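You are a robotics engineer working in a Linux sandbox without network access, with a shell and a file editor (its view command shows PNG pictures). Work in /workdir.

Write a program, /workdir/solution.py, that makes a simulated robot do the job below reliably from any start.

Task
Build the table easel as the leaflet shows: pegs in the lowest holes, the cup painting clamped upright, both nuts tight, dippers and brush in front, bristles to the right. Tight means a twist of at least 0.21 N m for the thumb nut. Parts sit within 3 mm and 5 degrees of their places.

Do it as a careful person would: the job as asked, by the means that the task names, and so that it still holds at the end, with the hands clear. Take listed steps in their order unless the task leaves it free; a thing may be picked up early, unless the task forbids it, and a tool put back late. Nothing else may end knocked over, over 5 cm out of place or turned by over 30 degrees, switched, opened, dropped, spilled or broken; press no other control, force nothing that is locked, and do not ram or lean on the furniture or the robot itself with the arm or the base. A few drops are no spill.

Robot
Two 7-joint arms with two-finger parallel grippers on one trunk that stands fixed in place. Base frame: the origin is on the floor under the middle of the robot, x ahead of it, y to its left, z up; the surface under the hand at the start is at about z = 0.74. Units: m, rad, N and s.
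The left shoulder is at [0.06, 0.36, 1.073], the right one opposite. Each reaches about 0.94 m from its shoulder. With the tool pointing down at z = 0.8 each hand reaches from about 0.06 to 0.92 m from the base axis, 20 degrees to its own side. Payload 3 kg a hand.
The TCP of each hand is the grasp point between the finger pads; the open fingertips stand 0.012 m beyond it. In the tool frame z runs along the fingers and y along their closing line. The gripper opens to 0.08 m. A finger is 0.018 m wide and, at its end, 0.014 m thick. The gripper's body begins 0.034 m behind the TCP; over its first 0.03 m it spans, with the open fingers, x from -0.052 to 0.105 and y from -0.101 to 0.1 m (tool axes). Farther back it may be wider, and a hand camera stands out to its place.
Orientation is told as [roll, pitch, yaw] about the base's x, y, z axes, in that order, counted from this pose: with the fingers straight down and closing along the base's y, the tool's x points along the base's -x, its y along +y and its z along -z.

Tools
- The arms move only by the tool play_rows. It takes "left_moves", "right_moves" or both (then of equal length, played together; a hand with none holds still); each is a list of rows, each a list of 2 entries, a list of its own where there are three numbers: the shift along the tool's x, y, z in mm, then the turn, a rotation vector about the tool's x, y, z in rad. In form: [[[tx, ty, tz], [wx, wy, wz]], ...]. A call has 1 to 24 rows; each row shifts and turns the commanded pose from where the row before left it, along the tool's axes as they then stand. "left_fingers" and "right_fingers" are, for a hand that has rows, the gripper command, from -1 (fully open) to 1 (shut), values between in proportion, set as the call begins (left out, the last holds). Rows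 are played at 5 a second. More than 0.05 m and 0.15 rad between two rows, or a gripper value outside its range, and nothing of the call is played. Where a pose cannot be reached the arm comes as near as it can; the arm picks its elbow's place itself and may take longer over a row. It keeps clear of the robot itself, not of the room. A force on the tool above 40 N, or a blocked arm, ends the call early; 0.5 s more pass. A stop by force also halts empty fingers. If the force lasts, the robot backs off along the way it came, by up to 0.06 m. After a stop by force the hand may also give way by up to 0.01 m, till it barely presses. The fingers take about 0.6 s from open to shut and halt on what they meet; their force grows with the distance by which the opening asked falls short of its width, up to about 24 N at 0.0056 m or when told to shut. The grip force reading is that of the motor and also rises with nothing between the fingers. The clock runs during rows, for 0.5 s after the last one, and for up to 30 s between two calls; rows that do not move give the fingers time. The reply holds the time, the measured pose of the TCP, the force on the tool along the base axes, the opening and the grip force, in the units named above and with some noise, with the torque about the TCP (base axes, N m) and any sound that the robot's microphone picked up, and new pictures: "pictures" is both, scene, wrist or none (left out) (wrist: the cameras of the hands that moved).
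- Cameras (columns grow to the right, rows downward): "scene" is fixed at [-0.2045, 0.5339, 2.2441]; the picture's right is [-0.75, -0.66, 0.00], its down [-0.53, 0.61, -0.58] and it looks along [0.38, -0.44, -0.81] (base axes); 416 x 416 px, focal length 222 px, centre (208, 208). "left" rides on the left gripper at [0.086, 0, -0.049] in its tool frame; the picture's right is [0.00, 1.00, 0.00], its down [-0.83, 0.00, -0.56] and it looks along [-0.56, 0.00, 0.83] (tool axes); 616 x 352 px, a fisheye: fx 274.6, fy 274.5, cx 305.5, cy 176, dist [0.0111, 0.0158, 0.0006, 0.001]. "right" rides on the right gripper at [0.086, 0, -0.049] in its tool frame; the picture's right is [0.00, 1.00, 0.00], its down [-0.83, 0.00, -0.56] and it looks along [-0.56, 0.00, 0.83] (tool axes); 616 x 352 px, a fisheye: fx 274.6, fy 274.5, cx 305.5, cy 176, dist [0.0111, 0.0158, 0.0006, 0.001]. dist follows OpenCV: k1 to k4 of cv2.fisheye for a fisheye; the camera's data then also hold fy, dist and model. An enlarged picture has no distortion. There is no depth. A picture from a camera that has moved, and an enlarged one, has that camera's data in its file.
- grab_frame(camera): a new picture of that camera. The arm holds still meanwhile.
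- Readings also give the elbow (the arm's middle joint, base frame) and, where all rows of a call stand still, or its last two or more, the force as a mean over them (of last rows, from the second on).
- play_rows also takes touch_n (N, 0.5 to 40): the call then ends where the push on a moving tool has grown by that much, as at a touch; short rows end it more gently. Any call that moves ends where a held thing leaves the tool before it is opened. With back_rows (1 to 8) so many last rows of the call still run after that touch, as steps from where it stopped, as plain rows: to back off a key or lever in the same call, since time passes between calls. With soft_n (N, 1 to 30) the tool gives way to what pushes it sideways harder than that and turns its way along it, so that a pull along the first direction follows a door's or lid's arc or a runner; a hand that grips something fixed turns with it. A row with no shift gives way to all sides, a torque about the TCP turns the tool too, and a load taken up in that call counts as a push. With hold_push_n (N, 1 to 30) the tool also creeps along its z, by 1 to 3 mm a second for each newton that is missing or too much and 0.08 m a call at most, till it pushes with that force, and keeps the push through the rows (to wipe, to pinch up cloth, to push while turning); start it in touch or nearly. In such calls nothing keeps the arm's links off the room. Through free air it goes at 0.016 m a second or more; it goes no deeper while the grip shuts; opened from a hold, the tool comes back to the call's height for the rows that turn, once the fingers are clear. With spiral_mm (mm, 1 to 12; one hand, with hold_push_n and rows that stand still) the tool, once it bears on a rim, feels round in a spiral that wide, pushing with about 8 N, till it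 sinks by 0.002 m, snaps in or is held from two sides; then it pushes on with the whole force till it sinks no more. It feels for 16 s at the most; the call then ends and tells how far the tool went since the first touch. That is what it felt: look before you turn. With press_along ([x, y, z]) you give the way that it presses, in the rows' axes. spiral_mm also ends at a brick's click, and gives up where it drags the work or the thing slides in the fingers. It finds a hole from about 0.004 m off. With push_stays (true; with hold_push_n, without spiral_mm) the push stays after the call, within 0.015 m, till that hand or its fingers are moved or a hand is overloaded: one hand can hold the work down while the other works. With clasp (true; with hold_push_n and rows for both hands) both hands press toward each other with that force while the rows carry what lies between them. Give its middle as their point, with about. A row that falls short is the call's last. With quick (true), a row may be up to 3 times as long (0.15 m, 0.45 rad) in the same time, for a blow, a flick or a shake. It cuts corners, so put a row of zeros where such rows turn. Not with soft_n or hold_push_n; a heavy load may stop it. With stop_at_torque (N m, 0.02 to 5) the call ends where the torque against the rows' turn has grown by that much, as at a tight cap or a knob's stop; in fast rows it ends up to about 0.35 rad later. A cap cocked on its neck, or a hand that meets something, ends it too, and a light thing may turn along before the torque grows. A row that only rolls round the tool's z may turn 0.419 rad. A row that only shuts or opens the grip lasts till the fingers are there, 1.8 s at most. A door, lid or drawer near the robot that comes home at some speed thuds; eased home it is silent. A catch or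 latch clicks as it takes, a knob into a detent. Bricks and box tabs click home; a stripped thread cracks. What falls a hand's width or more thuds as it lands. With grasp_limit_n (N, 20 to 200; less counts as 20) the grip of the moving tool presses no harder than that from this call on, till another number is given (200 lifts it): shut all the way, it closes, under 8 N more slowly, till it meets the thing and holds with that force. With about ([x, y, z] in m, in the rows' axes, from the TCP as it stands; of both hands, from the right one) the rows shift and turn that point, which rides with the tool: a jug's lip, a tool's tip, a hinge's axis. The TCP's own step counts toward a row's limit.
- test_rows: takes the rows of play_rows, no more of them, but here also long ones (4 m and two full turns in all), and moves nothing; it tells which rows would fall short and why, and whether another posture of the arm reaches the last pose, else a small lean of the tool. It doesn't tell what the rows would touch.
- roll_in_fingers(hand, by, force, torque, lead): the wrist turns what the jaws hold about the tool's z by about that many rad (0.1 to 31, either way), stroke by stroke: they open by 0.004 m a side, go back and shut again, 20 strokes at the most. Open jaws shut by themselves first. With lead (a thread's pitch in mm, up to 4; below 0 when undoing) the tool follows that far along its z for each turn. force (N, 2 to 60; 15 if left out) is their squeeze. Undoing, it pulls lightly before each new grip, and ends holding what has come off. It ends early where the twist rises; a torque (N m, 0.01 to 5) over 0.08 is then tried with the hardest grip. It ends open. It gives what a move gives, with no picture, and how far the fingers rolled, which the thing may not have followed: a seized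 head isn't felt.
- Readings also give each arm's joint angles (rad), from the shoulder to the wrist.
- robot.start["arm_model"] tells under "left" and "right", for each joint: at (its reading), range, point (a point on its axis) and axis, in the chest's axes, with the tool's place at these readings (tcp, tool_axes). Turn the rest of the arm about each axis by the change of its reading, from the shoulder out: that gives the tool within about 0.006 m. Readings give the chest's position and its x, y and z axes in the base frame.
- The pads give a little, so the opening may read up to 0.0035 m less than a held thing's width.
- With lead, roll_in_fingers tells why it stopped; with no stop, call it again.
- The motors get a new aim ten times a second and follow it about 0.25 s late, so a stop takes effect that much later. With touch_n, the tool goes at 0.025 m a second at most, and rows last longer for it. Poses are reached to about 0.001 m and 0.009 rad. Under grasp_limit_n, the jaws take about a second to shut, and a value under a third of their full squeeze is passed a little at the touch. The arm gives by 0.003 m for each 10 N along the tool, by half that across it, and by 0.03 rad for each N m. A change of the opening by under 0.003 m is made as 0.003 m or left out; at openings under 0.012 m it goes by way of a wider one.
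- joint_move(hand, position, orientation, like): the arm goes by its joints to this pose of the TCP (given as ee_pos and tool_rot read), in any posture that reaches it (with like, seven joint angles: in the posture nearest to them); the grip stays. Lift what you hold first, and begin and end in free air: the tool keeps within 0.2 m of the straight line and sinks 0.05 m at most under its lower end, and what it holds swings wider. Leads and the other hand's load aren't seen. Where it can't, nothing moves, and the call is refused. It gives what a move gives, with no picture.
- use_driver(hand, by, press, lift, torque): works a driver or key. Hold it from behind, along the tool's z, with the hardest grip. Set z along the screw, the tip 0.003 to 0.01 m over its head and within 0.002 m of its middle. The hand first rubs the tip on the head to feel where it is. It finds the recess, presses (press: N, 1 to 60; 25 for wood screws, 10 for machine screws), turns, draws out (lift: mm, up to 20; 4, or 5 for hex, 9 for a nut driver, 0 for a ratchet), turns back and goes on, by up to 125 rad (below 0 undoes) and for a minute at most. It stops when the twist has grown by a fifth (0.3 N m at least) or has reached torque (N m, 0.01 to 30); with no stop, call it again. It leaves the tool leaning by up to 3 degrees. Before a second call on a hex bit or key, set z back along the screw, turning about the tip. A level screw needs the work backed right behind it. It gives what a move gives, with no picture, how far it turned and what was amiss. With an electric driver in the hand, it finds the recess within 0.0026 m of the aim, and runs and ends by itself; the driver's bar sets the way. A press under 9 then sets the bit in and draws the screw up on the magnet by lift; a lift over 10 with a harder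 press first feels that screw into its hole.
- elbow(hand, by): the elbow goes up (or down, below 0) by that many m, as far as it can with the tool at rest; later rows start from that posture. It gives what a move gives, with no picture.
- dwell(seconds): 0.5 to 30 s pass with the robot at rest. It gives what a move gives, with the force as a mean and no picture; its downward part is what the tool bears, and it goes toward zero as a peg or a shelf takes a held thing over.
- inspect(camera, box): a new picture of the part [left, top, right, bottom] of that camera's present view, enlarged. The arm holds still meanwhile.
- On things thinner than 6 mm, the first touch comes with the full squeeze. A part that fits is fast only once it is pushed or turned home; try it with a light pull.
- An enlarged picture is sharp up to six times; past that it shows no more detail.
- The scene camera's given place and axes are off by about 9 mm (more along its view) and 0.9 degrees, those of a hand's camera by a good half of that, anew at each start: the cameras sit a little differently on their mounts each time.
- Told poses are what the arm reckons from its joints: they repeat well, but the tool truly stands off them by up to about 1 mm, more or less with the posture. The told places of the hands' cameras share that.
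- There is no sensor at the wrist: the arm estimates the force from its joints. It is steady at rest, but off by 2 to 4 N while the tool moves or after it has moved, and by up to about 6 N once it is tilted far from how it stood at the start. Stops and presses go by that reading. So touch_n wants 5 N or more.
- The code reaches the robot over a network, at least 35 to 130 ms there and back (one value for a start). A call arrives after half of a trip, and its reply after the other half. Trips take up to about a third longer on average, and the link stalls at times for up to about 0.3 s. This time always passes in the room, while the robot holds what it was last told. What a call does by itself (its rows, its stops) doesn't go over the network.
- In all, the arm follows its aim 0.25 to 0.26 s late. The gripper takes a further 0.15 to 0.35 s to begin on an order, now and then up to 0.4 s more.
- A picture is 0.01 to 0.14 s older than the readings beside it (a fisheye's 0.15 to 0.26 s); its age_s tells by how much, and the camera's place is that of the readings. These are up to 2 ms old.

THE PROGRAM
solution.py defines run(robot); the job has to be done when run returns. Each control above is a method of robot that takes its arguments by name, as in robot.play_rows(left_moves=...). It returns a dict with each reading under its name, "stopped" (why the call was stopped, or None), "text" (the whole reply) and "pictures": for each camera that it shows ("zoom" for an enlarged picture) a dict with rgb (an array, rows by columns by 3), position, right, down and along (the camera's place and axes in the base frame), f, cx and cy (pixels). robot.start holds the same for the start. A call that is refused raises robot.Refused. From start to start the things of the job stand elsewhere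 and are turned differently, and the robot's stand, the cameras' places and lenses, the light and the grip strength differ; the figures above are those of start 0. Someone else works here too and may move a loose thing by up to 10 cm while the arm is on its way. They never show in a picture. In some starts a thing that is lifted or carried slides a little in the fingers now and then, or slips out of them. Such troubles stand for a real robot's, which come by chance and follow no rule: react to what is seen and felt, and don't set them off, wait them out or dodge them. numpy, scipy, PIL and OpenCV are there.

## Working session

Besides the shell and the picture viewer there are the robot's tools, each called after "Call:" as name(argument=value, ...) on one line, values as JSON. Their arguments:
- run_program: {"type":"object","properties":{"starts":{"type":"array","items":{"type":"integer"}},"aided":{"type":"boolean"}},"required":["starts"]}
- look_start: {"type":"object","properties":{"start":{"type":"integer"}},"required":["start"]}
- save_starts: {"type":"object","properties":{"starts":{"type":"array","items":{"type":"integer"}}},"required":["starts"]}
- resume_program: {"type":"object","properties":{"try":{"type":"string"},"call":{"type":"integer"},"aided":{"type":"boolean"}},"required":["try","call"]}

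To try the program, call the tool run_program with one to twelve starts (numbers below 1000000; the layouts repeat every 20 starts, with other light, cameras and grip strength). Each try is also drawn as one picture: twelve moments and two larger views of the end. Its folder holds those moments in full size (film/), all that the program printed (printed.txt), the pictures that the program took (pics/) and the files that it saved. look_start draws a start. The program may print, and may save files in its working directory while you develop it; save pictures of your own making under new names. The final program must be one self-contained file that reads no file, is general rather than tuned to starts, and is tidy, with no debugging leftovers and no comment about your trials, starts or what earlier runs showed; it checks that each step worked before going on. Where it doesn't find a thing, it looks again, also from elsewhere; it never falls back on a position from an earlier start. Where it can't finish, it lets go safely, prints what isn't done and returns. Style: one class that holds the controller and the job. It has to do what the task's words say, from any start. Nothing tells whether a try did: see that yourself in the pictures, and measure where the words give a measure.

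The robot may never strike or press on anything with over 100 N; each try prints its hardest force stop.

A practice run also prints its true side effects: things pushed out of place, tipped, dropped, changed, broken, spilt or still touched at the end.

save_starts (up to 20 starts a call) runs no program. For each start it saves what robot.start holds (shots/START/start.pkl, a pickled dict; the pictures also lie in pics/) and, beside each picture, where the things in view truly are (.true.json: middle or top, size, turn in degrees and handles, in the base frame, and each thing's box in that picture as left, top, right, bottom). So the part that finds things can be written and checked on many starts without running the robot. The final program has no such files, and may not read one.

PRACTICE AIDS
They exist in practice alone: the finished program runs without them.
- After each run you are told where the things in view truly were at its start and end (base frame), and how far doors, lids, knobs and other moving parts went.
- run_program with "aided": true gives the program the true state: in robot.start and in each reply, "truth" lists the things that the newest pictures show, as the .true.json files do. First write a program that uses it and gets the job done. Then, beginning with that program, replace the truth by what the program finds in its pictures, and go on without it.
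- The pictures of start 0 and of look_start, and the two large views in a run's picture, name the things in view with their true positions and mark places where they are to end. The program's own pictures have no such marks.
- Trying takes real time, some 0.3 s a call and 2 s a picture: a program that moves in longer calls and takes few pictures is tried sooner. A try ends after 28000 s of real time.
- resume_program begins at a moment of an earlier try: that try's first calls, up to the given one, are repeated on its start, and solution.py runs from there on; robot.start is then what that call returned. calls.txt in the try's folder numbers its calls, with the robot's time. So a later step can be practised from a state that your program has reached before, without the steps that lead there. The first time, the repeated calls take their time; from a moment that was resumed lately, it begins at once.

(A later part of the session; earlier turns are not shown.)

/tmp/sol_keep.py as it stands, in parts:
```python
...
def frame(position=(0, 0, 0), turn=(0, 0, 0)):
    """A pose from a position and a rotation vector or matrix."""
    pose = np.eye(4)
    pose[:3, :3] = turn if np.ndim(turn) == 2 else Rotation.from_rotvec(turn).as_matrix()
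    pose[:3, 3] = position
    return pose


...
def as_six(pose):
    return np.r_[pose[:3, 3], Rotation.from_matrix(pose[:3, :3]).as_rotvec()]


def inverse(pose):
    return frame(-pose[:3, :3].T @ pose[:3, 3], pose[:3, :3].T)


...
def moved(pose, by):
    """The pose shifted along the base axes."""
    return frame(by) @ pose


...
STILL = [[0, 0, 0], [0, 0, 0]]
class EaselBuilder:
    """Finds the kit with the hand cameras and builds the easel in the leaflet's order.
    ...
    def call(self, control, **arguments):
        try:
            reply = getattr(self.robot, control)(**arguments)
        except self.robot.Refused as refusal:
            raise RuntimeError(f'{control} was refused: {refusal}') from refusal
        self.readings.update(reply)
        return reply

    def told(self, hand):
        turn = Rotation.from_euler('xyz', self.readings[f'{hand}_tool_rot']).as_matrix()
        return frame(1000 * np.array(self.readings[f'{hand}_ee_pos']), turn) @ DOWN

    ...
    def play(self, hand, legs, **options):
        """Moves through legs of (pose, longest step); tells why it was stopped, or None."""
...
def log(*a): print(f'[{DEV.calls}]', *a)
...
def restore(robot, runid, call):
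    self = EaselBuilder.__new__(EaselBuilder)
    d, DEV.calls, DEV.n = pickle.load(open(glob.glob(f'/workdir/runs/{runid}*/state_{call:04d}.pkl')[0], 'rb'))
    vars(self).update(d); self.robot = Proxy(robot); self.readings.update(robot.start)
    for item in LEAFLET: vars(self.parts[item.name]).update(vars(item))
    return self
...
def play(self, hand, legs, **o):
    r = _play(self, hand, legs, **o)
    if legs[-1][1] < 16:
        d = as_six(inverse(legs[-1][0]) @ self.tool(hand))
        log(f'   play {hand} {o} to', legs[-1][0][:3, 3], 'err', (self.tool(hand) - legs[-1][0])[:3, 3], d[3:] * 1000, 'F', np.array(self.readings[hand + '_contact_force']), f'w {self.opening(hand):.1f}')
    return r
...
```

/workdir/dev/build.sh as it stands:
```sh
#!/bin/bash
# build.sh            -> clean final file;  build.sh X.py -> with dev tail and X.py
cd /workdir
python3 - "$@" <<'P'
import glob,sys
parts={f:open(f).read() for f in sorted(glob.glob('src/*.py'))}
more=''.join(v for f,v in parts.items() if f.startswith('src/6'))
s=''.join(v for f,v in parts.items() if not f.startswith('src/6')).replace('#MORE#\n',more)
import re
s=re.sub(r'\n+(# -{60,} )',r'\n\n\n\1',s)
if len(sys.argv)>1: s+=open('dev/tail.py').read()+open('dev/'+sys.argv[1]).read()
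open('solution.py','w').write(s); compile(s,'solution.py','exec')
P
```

Call:
resume_program(try="015_start3", call=70)

```text
start 3: the program ran to its end; ended at 185 s after 42 calls; force stops 0; side effects: easel mast1 is still touched; picture: runs/016_start3/film.png
truly, at the start (base frame, m): easel foot middle [0.693, -0.003, 0.771], turned 88.0 degrees; easel upright middle [0.889, 0.367, 0.877], turned -91.0 degrees; ledge peg middle [0.808, -0.192, 0.768], turned -91.0 degrees; thick washer middle [0.806, -0.322, 0.763], turned -91.0 degrees; small steel dipper middle [0.721, -0.321, 0.767], turned -91.0 degrees; easel upright middle [0.887, 0.267, 0.877], turned -91.0 degrees; ledge peg middle [0.807, -0.252, 0.768], turned -91.0 degrees; thick washer middle [0.806, -0.382, 0.763], turned -91.0 degrees; small steel dipper middle [0.721, -0.381, 0.767], turned -91.0 degrees; dark easel ledge middle [0.599, 0.353, 0.76], turned -87.0 degrees; small cup painting middle [0.891, -0.293, 0.817], turned -91.0 degrees; easel clamp bar middle [0.745, 0.331, 0.761], turned 85.0 degrees; easel head rail middle [0.821, 0.303, 0.758], turned -91.0 degrees; black study brush middle [0.642, -0.28, 0.768], turned -91.0 degrees; thumb nut middle [0.706, -0.18, 0.76], turned 99.0 degrees; thumb nut middle [0.708, -0.258, 0.76], turned -137.0 degrees
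truly, at the end (base frame, m): easel foot middle [0.68, -0.002, 0.771], turned -61.0 degrees; easel upright middle [0.889, 0.367, 0.877], turned -91.0 degrees; ledge peg middle [0.808, -0.192, 0.768], turned -91.0 degrees; thick washer middle [0.806, -0.322, 0.763], turned -91.0 degrees; small steel dipper middle [0.721, -0.321, 0.767], turned -91.0 degrees; easel upright middle [0.759, -0.072, 0.907], turned -61.0 degrees; ledge peg middle [0.807, -0.252, 0.768], turned -91.0 degrees; thick washer middle [0.805, -0.382, 0.763], turned -91.0 degrees; small steel dipper middle [0.721, -0.381, 0.767], turned -91.0 degrees; dark easel ledge middle [0.599, 0.353, 0.76], turned -87.0 degrees; small cup painting middle [0.891, -0.293, 0.817], turned -91.0 degrees; easel clamp bar middle [0.745, 0.331, 0.761], turned 85.0 degrees; easel head rail middle [0.821, 0.303, 0.758], turned -91.0 degrees; black study brush middle [0.642, -0.28, 0.768], turned -91.0 degrees; thumb nut middle [0.706, -0.18, 0.76], turned 99.0 degrees; thumb nut middle [0.708, -0.258, 0.76], turned -137.0 degrees
] tcp [-0.9  0.4  0.3] [ 757.  869. -140. 1089. -738. 1004. 1541.]
[88]    5 [-0.1  0.  -0.3] [0. 0. 0.] tcp [-1.   0.4  0. ] [ 757.  876. -141. 1093. -740.  998. 1546.]
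[89]    1 [-0.1 -0.1  0. ] [0. 0. 0.] tcp [-1.1  0.3  0. ] [ 757.  880. -143. 1093. -740.  993. 1550.]
[90]    -2 [ 0.1 -0.1  0.1] [0. 0. 0.] tcp [-1.   0.2  0.1] [ 757.  883. -143. 1094. -742.  990. 1553.]
[91]    -5 [ 0.2  0.  -0.1] [0. 0. 0.] tcp [-0.8  0.2  0. ] [ 757.  887. -145. 1096. -744.  986. 1557.]
[92] fix t
[93]    16 [-0.7  0.3  0.1] [0. 0. 0.] tcp [-0.7  0.3  0.1] [ 759.  860. -143. 1091. -733. 1011. 1532.]
[94]    10 [-0.5  0.2 -0.1] [0. 0. 0.] tcp [-1.2  0.5  0. ] [ 759.  867. -145. 1094. -735. 1002. 1541.]
[95]    5 [0.1 0.2 0. ] [0. 0. 0.] tcp [-1.1  0.7  0. ] [ 759.  876. -145. 1091. -737.  997. 1545.]
[96]    1 [ 0.2  0.2 -0.5] [0. 0. 0.] tcp [-0.9  0.9 -0.5] [ 761.  880. -147. 1094. -738.  991. 1550.]
[97]    -2 [-0.1  0.1  0.4] [0. 0. 0.] tcp [-1.   1.  -0.1] [ 761.  883. -147. 1096. -738.  990. 1553.]
[98]    -5 [-0.1  0.  -0.1] [0. 0. 0.] tcp [-1.1  1.  -0.2] [ 761.  887. -148. 1098. -740.  984. 1557.]
[99] fix tr
[100]    16 [-0.97  0.52 -0.5 ] [0.62 0.35 0.7 ] tcp [-0.9  0.4 -0.5] [ 763.  860. -147. 1093. -731. 1007. 1534.]
[101]    10 [-0.47 -0.18  0.3 ] [0.62 0.35 0.7 ] tcp [-1.3  0.1 -0.2] [ 763.  871. -148. 1087. -731. 1004. 1538.]
[102]    5 [ 0.33  0.72 -0.4 ] [0.62 0.35 0.7 ] tcp [-0.9  0.7 -0.6] [ 761.  876. -150. 1091. -733.  997. 1543.]
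[103]    1 [-0.27 -0.18  0.3 ] [0.62 0.35 0.7 ] tcp [-1.1  0.4 -0.3] [ 763.  880. -150. 1093. -735.  993. 1548.]
[104]    -2 [0.53 0.52 0.  ] [0.62 0.35 0.7 ] tcp [-0.5  0.8 -0.3] [ 761.  885. -150. 1094. -735.  988. 1550.]
[105]    -5 [-0.17 -0.18  0.3 ] [0.62 0.35 0.7 ] tcp [-0.6  0.5  0. ] [ 763.  887. -152. 1096. -737.  984. 1555.]
[106] fix tr
[107]    16 [-0.87  0.42 -0.7 ] [0.62 0.35 0.7 ] tcp [-0.8  0.3 -0.7] [ 764.  860. -150. 1093. -728. 1007. 1532.]
[108]    10 [-0.77  0.32  0.  ] [0.62 0.35 0.7 ] tcp [-1.5  0.5 -0.7] [ 764.  867. -152. 1096. -730. 1000. 1539.]
[109]    5 [ 0.73  0.62 -0.1 ] [0.62 0.35 0.7 ] tcp [-0.7  1.  -0.8] [ 763.  878. -154. 1089. -730.  995. 1541.]
[110]    1 [-0.27 -0.38 -0.2 ] [0.62 0.35 0.7 ] tcp [-0.9  0.5 -1. ] [ 764.  881. -154. 1093. -731.  991. 1548.]
[111]    -2 [-0.43 -0.12  0.9 ] [-0.62 -0.35 -0.7 ] tcp [-1.4  0.5 -0.1] [ 766.  880. -155. 1100. -733.  986. 1552.]
[112]    -5 [-0.37  0.12 -0.5 ] [0.62 0.35 0.7 ] tcp [-1.7  0.5 -0.6] [ 766.  885. -155. 1100. -733.  981. 1557.]
```

```bash
cd /workdir; head -24 runs/016_start3/printed.txt | cut -c1-170; tail -25 runs/015_start3/calls.txt | cut -c1-260
```

```text
[71] plain
[72]    16 [-0.57 -0.37 -0.4 ] [ 0.62  0.35 -1.3 ] tcp [-0.5 -0.5 -0.4] [ 752.  864. -131. 1084. -742. 1016. 1536.]
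[73]    10 [-0.17 -0.38 -0.7 ] [ 0.62  0.35 -0.3 ] tcp [-0.1 -0.5 -0.7] [ 752.  871. -133. 1087. -744. 1007. 1543.]
[74]    5 [-0.27 -0.28  0.2 ] [ 0.62  0.35 -0.3 ] tcp [-0.2 -0.4  0.2] [ 754.  876. -133. 1089. -745. 1002. 1548.]
[75]    1 [-0.37  0.02 -0.2 ] [ 0.62  0.35 -0.3 ] tcp [-0.3 -0.1 -0.2] [ 754.  878. -134. 1094. -749.  995. 1553.]
[76]    -2 [-0.27  0.42  0.1 ] [ 0.62  0.35 -0.3 ] tcp [-0.2  0.3  0.1] [ 754.  881. -136. 1096. -749.  991. 1557.]
[77]    -5 [-0.27  0.22  0.2 ] [ 0.62  0.35 -0.3 ] tcp [-0.2  0.1  0.2] [ 754.  885. -136. 1098. -750.  988. 1560.]
[78] plain
[79]    16 [-0.27  0.22 -0.3 ] [0.62 0.35 0.7 ] tcp [-0.2  0.1 -0.3] [ 754.  864. -134. 1086. -738. 1012. 1534.]
[80]    10 [-0.97  0.72 -0.2 ] [0.62 0.35 0.7 ] tcp [-0.9  0.6 -0.2] [ 756.  864. -136. 1096. -742. 1002. 1543.]
[81]    5 [-0.87  0.72 -0.3 ] [0.62 0.35 0.7 ] tcp [-0.8  0.6 -0.3] [ 756.  871. -138. 1100. -745.  997. 1550.]
[82]    1 [-0.47  0.82  0.2 ] [0.62 0.35 0.7 ] tcp [-0.4  0.7  0.2] [ 756.  874. -140. 1101. -745.  991. 1553.]
[83]    -2 [-0.67  0.92  0.3 ] [0.62 0.35 0.7 ] tcp [-0.6  0.8  0.3] [ 756.  878. -140. 1101. -747.  988. 1557.]
[84]    -5 [-0.37  0.92  0.3 ] [0.62 0.35 0.7 ] tcp [-0.3  0.8  0.3] [ 756.  881. -141. 1103. -747.  984. 1560.]
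[85] fix t
[86]    16 [-0.7  0.6  0.5] [0. 0. 0.] tcp [-0.7  0.6  0.5] [ 757.  859. -138. 1091. -737. 1011. 1534.]
[87]    10 [-0.2 -0.2 -0.2] [0. 0. 0.] tcp [-0.9  0.4  0.3] [ 757.  869. -140. 1089. -738. 1004. 1541.]
[88]    5 [-0.1  0.  -0.3] [0. 0. 0.] tcp [-1.   0.4  0. ] [ 757.  876. -141. 1093. -740.  998. 1546.]
[89]    1 [-0.1 -0.1  0. ] [0. 0. 0.] tcp [-1.1  0.3  0. ] [ 757.  880. -143. 1093. -740.  993. 1550.]
[90]    -2 [ 0.1 -0.1  0.1] [0. 0. 0.] tcp [-1.   0.2  0.1] [ 757.  883. -143. 1094. -742.  990. 1553.]
[91]    -5 [ 0.2  0.  -0.1] [0. 0. 0.] tcp [-0.8  0.2  0. ] [ 757.  887. -145. 1096. -744.  986. 1557.]
[92] fix t
[93]    16 [-0.7  0.3  0.1] [0. 0. 0.] tcp [-0.7  0.3  0.1] [ 759.  860. -143. 1091. -733. 1011. 1532.]
[94]    10 [-0.5  0.2 -0.1] [0. 0. 0.] tcp [-1.2  0.5  0. ] [ 759.  867. -145. 1094. -735. 1002. 1541.]
46 99.3 s play_rows
47 100.6 s play_rows
48 101.9 s joint_move
49 103.1 s play_rows
50 103.2 s inspect
51 105.7 s joint_move
52 105.7 s inspect
53 107.0 s play_rows
54 110.2 s play_rows
55 111.4 s play_rows
56 114.2 s play_rows
57 116.5 s joint_move
58 117.7 s play_rows
59 120.6 s joint_move
60 122.0 s play_rows
61 123.4 s play_rows
62 127.1 s joint_move
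63 129.3 s play_rows
64 129.3 s inspect
65 130.6 s joint_move
66 132.0 s play_rows
67 132.1 s inspect
68 133.9 s play_rows
69 136.5 s play_rows
70 137.8 s play_rows
```

```bash
cd /workdir; cat > dev/x.py <<'P'
def run(robot):
    b = restore(robot, '015', 70); EaselBuilder.play = _play
    hand = 'left'; b.play(hand, [(moved(b.arms[hand].aim, 25 * Z), 10)]); T0 = b.arms[hand].aim; M0 = b.told(hand); tot = np.zeros(6)
    K = np.array([1, 1, 1, 1000, 1000, 1000])
    for d in [(0,0,0,0,3,0)] * 6 + [(0,0,0,0,-3,0)] * 6 + [(0,0,0,0,30,0), (0,0,0,0,-30,0), (0,0,0,0,0,0), (0,0,0,3,0,0),(0,0,0,3,0,0),(0,0,0,3,0,0),(0,0,0,3,0,0), (0,0,0,0,0,4),(0,0,0,0,0,4),(0,0,0,0,0,4)] + [(0,.3,0,0,0,0)] * 6 + [(0,-.3,0,0,0,0)] * 6:
        d = np.array(d, float); tot += d
        b.call('play_rows', left_moves=[[list(d[:3]), list(d[3:] / 1000)], STILL])
        log(tot, as_six(inverse(M0) @ b.told(hand)) * K, np.array(b.readings['left_joint angles']) * 1000)
P
dev/build.sh x.py
```

```text
(no output)
```

Call:
resume_program(try="015_start3", call=70)

```text
start 3: the program ran to its end; ended at 173 s after 35 calls; force stops 0; side effects: easel mast1 is still touched; picture: runs/017_start3/film.png
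truly, at the start (base frame, m): easel foot middle [0.693, -0.003, 0.771], turned 88.0 degrees; easel upright middle [0.889, 0.367, 0.877], turned -91.0 degrees; ledge peg middle [0.808, -0.192, 0.768], turned -91.0 degrees; thick washer middle [0.806, -0.322, 0.763], turned -91.0 degrees; small steel dipper middle [0.721, -0.321, 0.767], turned -91.0 degrees; easel upright middle [0.887, 0.267, 0.877], turned -91.0 degrees; ledge peg middle [0.807, -0.252, 0.768], turned -91.0 degrees; thick washer middle [0.806, -0.382, 0.763], turned -91.0 degrees; small steel dipper middle [0.721, -0.381, 0.767], turned -91.0 degrees; dark easel ledge middle [0.599, 0.353, 0.76], turned -87.0 degrees; small cup painting middle [0.891, -0.293, 0.817], turned -91.0 degrees; easel clamp bar middle [0.745, 0.331, 0.761], turned 85.0 degrees; easel head rail middle [0.821, 0.303, 0.758], turned -91.0 degrees; black study brush middle [0.642, -0.28, 0.768], turned -91.0 degrees; thumb nut middle [0.706, -0.18, 0.76], turned 99.0 degrees; thumb nut middle [0.708, -0.258, 0.76], turned -137.0 degrees
truly, at the end (base frame, m): easel foot middle [0.68, -0.002, 0.771], turned -61.0 degrees; easel upright middle [0.889, 0.367, 0.877], turned -91.0 degrees; ledge peg middle [0.808, -0.192, 0.768], turned -91.0 degrees; thick washer middle [0.806, -0.322, 0.763], turned -91.0 degrees; small steel dipper middle [0.721, -0.321, 0.767], turned -91.0 degrees; easel upright middle [0.759, -0.072, 0.938], turned -62.0 degrees; ledge peg middle [0.807, -0.252, 0.768], turned -91.0 degrees; dark easel ledge middle [0.599, 0.353, 0.76], turned -87.0 degrees; small cup painting middle [0.891, -0.293, 0.817], turned -91.0 degrees; easel clamp bar middle [0.745, 0.331, 0.761], turned 85.0 degrees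; easel head rail middle [0.821, 0.303, 0.758], turned -91.0 degrees; black study brush middle [0.642, -0.28, 0.768], turned -91.0 degrees; thumb nut middle [0.706, -0.18, 0.76], turned 99.0 degrees; thumb nut middle [0.708, -0.258, 0.76], turned -137.0 degrees; easel work board middle [0.77, 0.008, 0.76], turned -91.0 degrees; green painting t-shirt middle [1.062, 0.012, 0.784], its own corners (two of the hem, then the upper outer ends) [[0.968, 0.004, 0.743], [1.072, 0.031, 0.742], [0.981, -0.117, 0.752], [0.993, 0.072, 0.741]], the middle of its top edge [1.172, -0.02, 0.744], 12% lying open
.] [-0.52 -0.08 -0.61  8.18 30.93  6.85] [ 735.  855. -110. 1068. -710. 1028. 1491.]
[85] [0. 0. 0. 0. 0. 0.] [ 0.16 -0.16 -0.3   6.88  4.95  5.07] [ 747.  852. -124. 1084. -735. 1018. 1517.]
[86] [0. 0. 0. 0. 0. 0.] [ 0.16 -0.16 -0.3   8.27  2.94  6.48] [ 747.  852. -126. 1084. -735. 1018. 1515.]
[87] [0. 0. 0. 3. 0. 0.] [ 0.16 -0.16 -0.3   8.27  2.94  6.48] [ 747.  852. -126. 1084. -735. 1018. 1515.]
[88] [0. 0. 0. 6. 0. 0.] [ 0.16 -0.16 -0.3   8.27  2.94  6.48] [ 747.  852. -126. 1084. -735. 1018. 1515.]
[89] [0. 0. 0. 9. 0. 0.] [ 0.16 -0.16 -0.3   8.27  2.94  6.48] [ 747.  852. -126. 1084. -735. 1018. 1515.]
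[90] [ 0.  0.  0. 12.  0.  0.] [ 0.29 -0.12 -0.29 14.7   2.    0.72] [ 749.  846. -127. 1094. -738. 1005. 1525.]
[91] [ 0.  0.  0. 12.  0.  4.] [ 0.06 -0.12 -0.2  20.28  0.97  6.45] [ 747.  841. -126. 1103. -742.  997. 1522.]
[92] [ 0.  0.  0. 12.  0.  8.] [ 0.41 -0.13  0.16 14.54  4.87 12.97] [ 745.  846. -124. 1093. -738. 1007. 1511.]
[93] [ 0.  0.  0. 12.  0. 12.] [ 0.27 -0.13  0.01 13.14  4.88 11.53] [ 745.  846. -124. 1093. -738. 1007. 1511.]
[94] [ 0.   0.3  0.  12.   0.  12. ] [ 0.27 -0.13  0.01 14.54  4.87 12.97] [ 745.  846. -124. 1093. -738. 1007. 1511.]
[95] [ 0.   0.6  0.  12.   0.  12. ] [ 0.27 -0.13  0.01 14.54  4.87 12.97] [ 745.  846. -124. 1093. -738. 1007. 1511.]
[96] [ 0.   0.9  0.  12.   0.  12. ] [ 0.27 -0.13  0.01 14.54  4.87 12.97] [ 745.  846. -124. 1093. -738. 1007. 1511.]
[97] [ 0.   1.2  0.  12.   0.  12. ] [-0.14  0.68 -0.42 13.14  4.88 11.53] [ 747.  841. -124. 1100. -738. 1005. 1513.]
[98] [ 0.   1.5  0.  12.   0.  12. ] [-0.14  0.68 -0.42 13.14  4.88 11.53] [ 747.  841. -124. 1100. -738. 1005. 1513.]
[99] [ 0.   1.8  0.  12.   0.  12. ] [-0.14  0.68 -0.42 13.14  4.88 11.53] [ 747.  841. -124. 1100. -738. 1005. 1513.]
[100] [ 0.   1.5  0.  12.   0.  12. ] [-0.14  0.68 -0.42 13.14  4.88 11.53] [ 747.  841. -124. 1100. -738. 1005. 1513.]
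[101] [ 0.   1.2  0.  12.   0.  12. ] [-0.14  0.68 -0.42 13.14  4.88 11.53] [ 747.  841. -124. 1100. -738. 1005. 1513.]
[102] [ 0.   0.9  0.  12.   0.  12. ] [-0.14  0.68 -0.42 13.14  4.88 11.53] [ 747.  841. -124. 1100. -738. 1005. 1513.]
[103] [ 0.   0.6  0.  12.   0.  12. ] [-0.31  0.09 -0.25 14.54  4.87 12.97] [ 745.  845. -124. 1094. -738. 1005. 1511.]
[104] [ 0.   0.3  0.  12.   0.  12. ] [-0.24  0.09 -0.18 14.54  4.87 12.97] [ 745.  845. -124. 1094. -738. 1007. 1511.]
[105] [ 0. -0.  0. 12.  0. 12.] [-0.31  0.09 -0.25 13.14  4.88 11.53] [ 745.  845. -124. 1094. -738. 1007. 1511.]
```

```bash
cd /workdir; cat runs/017_start3/printed.txt | cut -c1-170
```

```text
[72] [0. 0. 0. 0. 3. 0.] [ 0.1  -0.04 -0.1   1.7  -2.01  0.69] [ 750.  855. -127. 1075. -738. 1026. 1524.]
[73] [0. 0. 0. 0. 6. 0.] [0.04 0.09 0.11 8.87 6.95 5.09] [ 745.  850. -122. 1084. -733. 1016. 1515.]
[74] [0. 0. 0. 0. 9. 0.] [0.04 0.09 0.11 8.87 6.95 5.09] [ 745.  850. -122. 1084. -735. 1016. 1515.]
[75] [ 0.  0.  0.  0. 12.  0.] [0.04 0.09 0.11 8.87 6.95 5.09] [ 745.  850. -122. 1084. -735. 1016. 1515.]
[76] [ 0.  0.  0.  0. 15.  0.] [-0.05  0.08  0.33  6.   16.88  9.59] [ 740.  855. -117. 1072. -723. 1026. 1499.]
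[77] [ 0.  0.  0.  0. 18.  0.] [-0.03  0.04  0.17  6.   16.88  9.59] [ 740.  855. -117. 1072. -723. 1026. 1501.]
[78] [ 0.  0.  0.  0. 15.  0.] [-0.02 -0.01  0.3   6.   16.88  9.59] [ 740.  855. -117. 1072. -723. 1026. 1501.]
[79] [ 0.  0.  0.  0. 12.  0.] [-0.02 -0.01  0.3   6.   16.88  9.59] [ 740.  855. -117. 1072. -723. 1026. 1501.]
[80] [0. 0. 0. 0. 9. 0.] [-0.24  0.09 -0.18  8.17  6.96  4.37] [ 745.  850. -122. 1084. -733. 1016. 1515.]
[81] [0. 0. 0. 0. 6. 0.] [-0.17  0.09 -0.11  8.87  6.95  5.09] [ 745.  850. -122. 1084. -733. 1016. 1515.]
[82] [0. 0. 0. 0. 3. 0.] [-0.17  0.09 -0.11  8.87  6.95  5.09] [ 745.  850. -122. 1084. -733. 1016. 1515.]
[83] [0. 0. 0. 0. 0. 0.] [ 0.04  0.09  0.11  6.29 -2.07  6.41] [ 750.  852. -127. 1086. -740. 1016. 1520.]
[84] [ 0.  0.  0.  0. 30.  0.] [-0.52 -0.08 -0.61  8.18 30.93  6.85] [ 735.  855. -110. 1068. -710. 1028. 1491.]
[85] [0. 0. 0. 0. 0. 0.] [ 0.16 -0.16 -0.3   6.88  4.95  5.07] [ 747.  852. -124. 1084. -735. 1018. 1517.]
[86] [0. 0. 0. 0. 0. 0.] [ 0.16 -0.16 -0.3   8.27  2.94  6.48] [ 747.  852. -126. 1084. -735. 1018. 1515.]
[87] [0. 0. 0. 3. 0. 0.] [ 0.16 -0.16 -0.3   8.27  2.94  6.48] [ 747.  852. -126. 1084. -735. 1018. 1515.]
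[88] [0. 0. 0. 6. 0. 0.] [ 0.16 -0.16 -0.3   8.27  2.94  6.48] [ 747.  852. -126. 1084. -735. 1018. 1515.]
[89] [0. 0. 0. 9. 0. 0.] [ 0.16 -0.16 -0.3   8.27  2.94  6.48] [ 747.  852. -126. 1084. -735. 1018. 1515.]
[90] [ 0.  0.  0. 12.  0.  0.] [ 0.29 -0.12 -0.29 14.7   2.    0.72] [ 749.  846. -127. 1094. -738. 1005. 1525.]
[91] [ 0.  0.  0. 12.  0.  4.] [ 0.06 -0.12 -0.2  20.28  0.97  6.45] [ 747.  841. -126. 1103. -742.  997. 1522.]
[92] [ 0.  0.  0. 12.  0.  8.] [ 0.41 -0.13  0.16 14.54  4.87 12.97] [ 745.  846. -124. 1093. -738. 1007. 1511.]
[93] [ 0.  0.  0. 12.  0. 12.] [ 0.27 -0.13  0.01 13.14  4.88 11.53] [ 745.  846. -124. 1093. -738. 1007. 1511.]
[94] [ 0.   0.3  0.  12.   0.  12. ] [ 0.27 -0.13  0.01 14.54  4.87 12.97] [ 745.  846. -124. 1093. -738. 1007. 1511.]
[95] [ 0.   0.6  0.  12.   0.  12. ] [ 0.27 -0.13  0.01 14.54  4.87 12.97] [ 745.  846. -124. 1093. -738. 1007. 1511.]
[96] [ 0.   0.9  0.  12.   0.  12. ] [ 0.27 -0.13  0.01 14.54  4.87 12.97] [ 745.  846. -124. 1093. -738. 1007. 1511.]
[97] [ 0.   1.2  0.  12.   0.  12. ] [-0.14  0.68 -0.42 13.14  4.88 11.53] [ 747.  841. -124. 1100. -738. 1005. 1513.]
[98] [ 0.   1.5  0.  12.   0.  12. ] [-0.14  0.68 -0.42 13.14  4.88 11.53] [ 747.  841. -124. 1100. -738. 1005. 1513.]
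[99] [ 0.   1.8  0.  12.   0.  12. ] [-0.14  0.68 -0.42 13.14  4.88 11.53] [ 747.  841. -124. 1100. -738. 1005. 1513.]
[100] [ 0.   1.5  0.  12.   0.  12. ] [-0.14  0.68 -0.42 13.14  4.88 11.53] [ 747.  841. -124. 1100. -738. 1005. 1513.]
[101] [ 0.   1.2  0.  12.   0.  12. ] [-0.14  0.68 -0.42 13.14  4.88 11.53] [ 747.  841. -124. 1100. -738. 1005. 1513.]
[102] [ 0.   0.9  0.  12.   0.  12. ] [-0.14  0.68 -0.42 13.14  4.88 11.53] [ 747.  841. -124. 1100. -738. 1005. 1513.]
[103] [ 0.   0.6  0.  12.   0.  12. ] [-0.31  0.09 -0.25 14.54  4.87 12.97] [ 745.  845. -124. 1094. -738. 1005. 1511.]
[104] [ 0.   0.3  0.  12.   0.  12. ] [-0.24  0.09 -0.18 14.54  4.87 12.97] [ 745.  845. -124. 1094. -738. 1007. 1511.]
[105] [ 0. -0.  0. 12.  0. 12.] [-0.31  0.09 -0.25 13.14  4.88 11.53] [ 745.  845. -124. 1094. -738. 1007. 1511.]
```

```bash
cd /workdir; cat > dev/x.py <<'P'
def run(robot):
    b = restore(robot, '015', 70); EaselBuilder.play = _play
    hand = 'left'; b.play(hand, [(moved(b.arms[hand].aim, 25 * Z), 10)]); T0 = b.arms[hand].aim; out=[]
    for k in range(1, 41):
        d = (0.25 * k if k <= 20 else 0.25 * (40 - k))
        b.play(hand, [(moved(T0, d * X), 10)] * 2)
        out.append(f"{d:.2f} {np.array(b.readings['left_ee_pos']) * 1000} {np.array(b.readings['left_tool_rot']) * 1000}")
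    for k in range(1, 31):
        d = (2 * k if k <= 15 else 2 * (30 - k))
        b.play(hand, [(frame(T0[:3, 3], Rotation.from_rotvec(Z * d / 1000).as_matrix() @ T0[:3, :3]), 10)] * 2)
        out.append(f"r {d:.2f} {np.array(b.readings['left_ee_pos']) * 1000} {np.array(b.readings['left_tool_rot']) * 1000}")
    open('out.txt', 'w').write('\n'.join(out))
P
dev/build.sh x.py
```

```text
(no output)
```

Call:
resume_program(try="015_start3", call=70)

```text
start 3: the program ran to its end; ended at 209 s after 71 calls; force stops 0; side effects: easel mast1 is still touched; picture: runs/018_start3/film.png
truly, at the start (base frame, m): easel foot middle [0.693, -0.003, 0.771], turned 88.0 degrees; easel upright middle [0.889, 0.367, 0.877], turned -91.0 degrees; ledge peg middle [0.808, -0.192, 0.768], turned -91.0 degrees; thick washer middle [0.806, -0.322, 0.763], turned -91.0 degrees; small steel dipper middle [0.721, -0.321, 0.767], turned -91.0 degrees; easel upright middle [0.887, 0.267, 0.877], turned -91.0 degrees; ledge peg middle [0.807, -0.252, 0.768], turned -91.0 degrees; thick washer middle [0.806, -0.382, 0.763], turned -91.0 degrees; small steel dipper middle [0.721, -0.381, 0.767], turned -91.0 degrees; dark easel ledge middle [0.599, 0.353, 0.76], turned -87.0 degrees; small cup painting middle [0.891, -0.293, 0.817], turned -91.0 degrees; easel clamp bar middle [0.745, 0.331, 0.761], turned 85.0 degrees; easel head rail middle [0.821, 0.303, 0.758], turned -91.0 degrees; black study brush middle [0.642, -0.28, 0.768], turned -91.0 degrees; thumb nut middle [0.706, -0.18, 0.76], turned 99.0 degrees; thumb nut middle [0.708, -0.258, 0.76], turned -137.0 degrees
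truly, at the end (base frame, m): easel foot middle [0.68, -0.002, 0.771], turned -61.0 degrees; easel upright middle [0.889, 0.367, 0.877], turned -91.0 degrees; ledge peg middle [0.808, -0.192, 0.768], turned -91.0 degrees; thick washer middle [0.806, -0.322, 0.763], turned -91.0 degrees; small steel dipper middle [0.721, -0.321, 0.767], turned -91.0 degrees; easel upright middle [0.759, -0.072, 0.938], turned -61.0 degrees; ledge peg middle [0.807, -0.252, 0.768], turned -91.0 degrees; dark easel ledge middle [0.599, 0.353, 0.76], turned -87.0 degrees; small cup painting middle [0.891, -0.293, 0.817], turned -91.0 degrees; easel clamp bar middle [0.745, 0.331, 0.761], turned 85.0 degrees; easel head rail middle [0.821, 0.303, 0.758], turned -91.0 degrees; black study brush middle [0.642, -0.28, 0.768], turned -91.0 degrees; thumb nut middle [0.706, -0.18, 0.76], turned 99.0 degrees; thumb nut middle [0.708, -0.258, 0.76], turned -137.0 degrees; easel work board middle [0.77, 0.008, 0.76], turned -91.0 degrees; green painting t-shirt middle [1.062, 0.012, 0.784], its own corners (two of the hem, then the upper outer ends) [[0.968, 0.004, 0.743], [1.072, 0.031, 0.742], [0.981, -0.117, 0.752], [0.993, 0.072, 0.741]], the middle of its top edge [1.172, -0.02, 0.744], 12% lying open
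```

```bash
cd /workdir; cat runs/018_start3/out.txt | tr -s ' ' | pr -2 -t -w 130
```

```text
0.25 [ 761.6 -72. 1016.4] [ 11. -773. 494.]			 1.00 [ 762. -71.6 1016.5] [ 11. -775. 494.]
0.50 [ 761.6 -72. 1016.2] [ 11. -775. 494.]			 0.75 [ 762. -71.6 1016.5] [ 11. -775. 494.]
0.75 [ 761.6 -72. 1016.3] [ 11. -775. 494.]			 0.50 [ 762. -71.6 1016.5] [ 11. -775. 494.]
1.00 [ 762.5 -70.9 1016.3] [ 11. -775. 494.]			 0.25 [ 761.6 -72.1 1016.4] [ 11. -775. 494.]
1.25 [ 762.4 -70.9 1016.3] [ 11. -775. 494.]			 0.00 [ 761.6 -72.1 1016.4] [ 11. -775. 494.]
1.50 [ 762.9 -71.4 1016.5] [ 11. -775. 494.]			 r 2.00 [ 761.6 -72.1 1016.4] [ 11. -775. 494.]
1.75 [ 762.9 -71.4 1016.4] [ 11. -775. 494.]			 r 4.00 [ 761.6 -72.1 1016.4] [ 11. -775. 494.]
2.00 [ 762.9 -71.4 1016.4] [ 11. -775. 494.]			 r 6.00 [ 761.6 -72.1 1016.4] [ 11. -775. 494.]
2.25 [ 764.4 -71.5 1015.9] [ 11. -775. 494.]			 r 8.00 [ 760.8 -71.7 1016.4] [ 10. -775. 503.]
2.50 [ 764.4 -71.5 1016. ] [ 11. -775. 494.]			 r 10.00 [ 760.9 -71.6 1016.4] [ 10. -775. 503.]
2.75 [ 764.5 -71.5 1015.9] [ 11. -775. 494.]			 r 12.00 [ 760.9 -71.6 1016.4] [ 10. -775. 503.]
3.00 [ 764.5 -71.5 1015.9] [ 11. -775. 494.]			 r 14.00 [ 760.8 -71.7 1016.4] [ 10. -775. 503.]
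3.25 [ 765.3 -70.9 1015.9] [ 11. -775. 494.]			 r 16.00 [ 760.8 -71.7 1016.4] [ 10. -775. 503.]
3.50 [ 765.3 -71. 1016. ] [ 11. -775. 494.]			 r 18.00 [ 760.9 -71.7 1016.2] [ 10. -775. 512.]
3.75 [ 765.3 -71. 1016. ] [ 11. -775. 494.]			 r 20.00 [ 760.9 -71.7 1016.2] [ 10. -775. 512.]
4.00 [ 765.9 -71.5 1015.9] [ 11. -775. 494.]			 r 22.00 [ 760.9 -71.7 1016.2] [ 10. -775. 512.]
4.25 [ 765.8 -71.6 1015.9] [ 11. -775. 494.]			 r 24.00 [ 760.9 -71.7 1016.2] [ 10. -775. 512.]
4.50 [ 766.5 -70.8 1015.6] [ 11. -775. 494.]			 r 26.00 [ 760.9 -71.8 1016. ] [ 10. -775. 520.]
4.75 [ 766.5 -70.8 1015.7] [ 11. -775. 494.]			 r 28.00 [ 761. -71.8 1016.1] [ 10. -775. 520.]
5.00 [ 766.5 -70.8 1015.6] [ 11. -775. 494.]			 r 30.00 [ 761. -71.8 1016. ] [ 11. -774. 520.]
4.75 [ 766.5 -70.8 1015.6] [ 11. -775. 494.]			 r 28.00 [ 761. -71.7 1016.1] [ 10. -775. 520.]
4.50 [ 766.5 -70.8 1015.6] [ 11. -775. 494.]			 r 26.00 [ 761. -71.8 1016.1] [ 10. -775. 520.]
4.25 [ 766.5 -70.8 1015.6] [ 11. -775. 494.]			 r 24.00 [ 761. -71.7 1016. ] [ 11. -773. 520.]
4.00 [ 765.8 -71.4 1016.6] [ 11. -775. 494.]			 r 22.00 [ 761.2 -71.8 1016.8] [ 9. -775. 511.]
3.75 [ 765.9 -71.4 1016.5] [ 11. -775. 494.]			 r 20.00 [ 761.1 -71.8 1016.5] [ 10. -773. 512.]
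3.50 [ 765.8 -71.4 1016.5] [ 11. -775. 494.]			 r 18.00 [ 761.1 -71.8 1016.5] [ 10. -773. 512.]
3.25 [ 764.8 -71.8 1015.9] [ 11. -775. 494.]			 r 16.00 [ 761.1 -71.8 1016.5] [ 10. -773. 512.]
3.00 [ 764.9 -71.8 1016. ] [ 11. -775. 494.]			 r 14.00 [ 761.1 -71.8 1016.5] [ 10. -773. 512.]
2.75 [ 764.9 -71.8 1016. ] [ 11. -775. 494.]			 r 12.00 [ 761.1 -71.7 1016.4] [ 10. -773. 503.]
2.50 [ 764.9 -71.8 1016. ] [ 11. -775. 494.]			 r 10.00 [ 761.1 -71.8 1016.4] [ 10. -773. 503.]
2.25 [ 763.4 -71.6 1015.9] [ 11. -775. 494.]			 r 8.00 [ 761.1 -71.8 1016.4] [ 10. -773. 503.]
2.00 [ 763.4 -71.5 1015.8] [ 11. -775. 494.]			 r 6.00 [ 761.1 -71.8 1016.4] [ 10. -773. 503.]
1.75 [ 763.4 -71.5 1015.8] [ 11. -775. 494.]			 r 4.00 [ 761.3 -71.8 1016.1] [ 10. -773. 494.]
1.50 [ 763.4 -71.6 1015.8] [ 11. -775. 494.]			 r 2.00 [ 761.2 -71.9 1016.2] [ 10. -773. 494.]
1.25 [ 762.1 -71.7 1016.5] [ 11. -773. 494.]			 r 0.00 [ 761.2 -71.9 1016.2] [ 10. -773. 494.]
```

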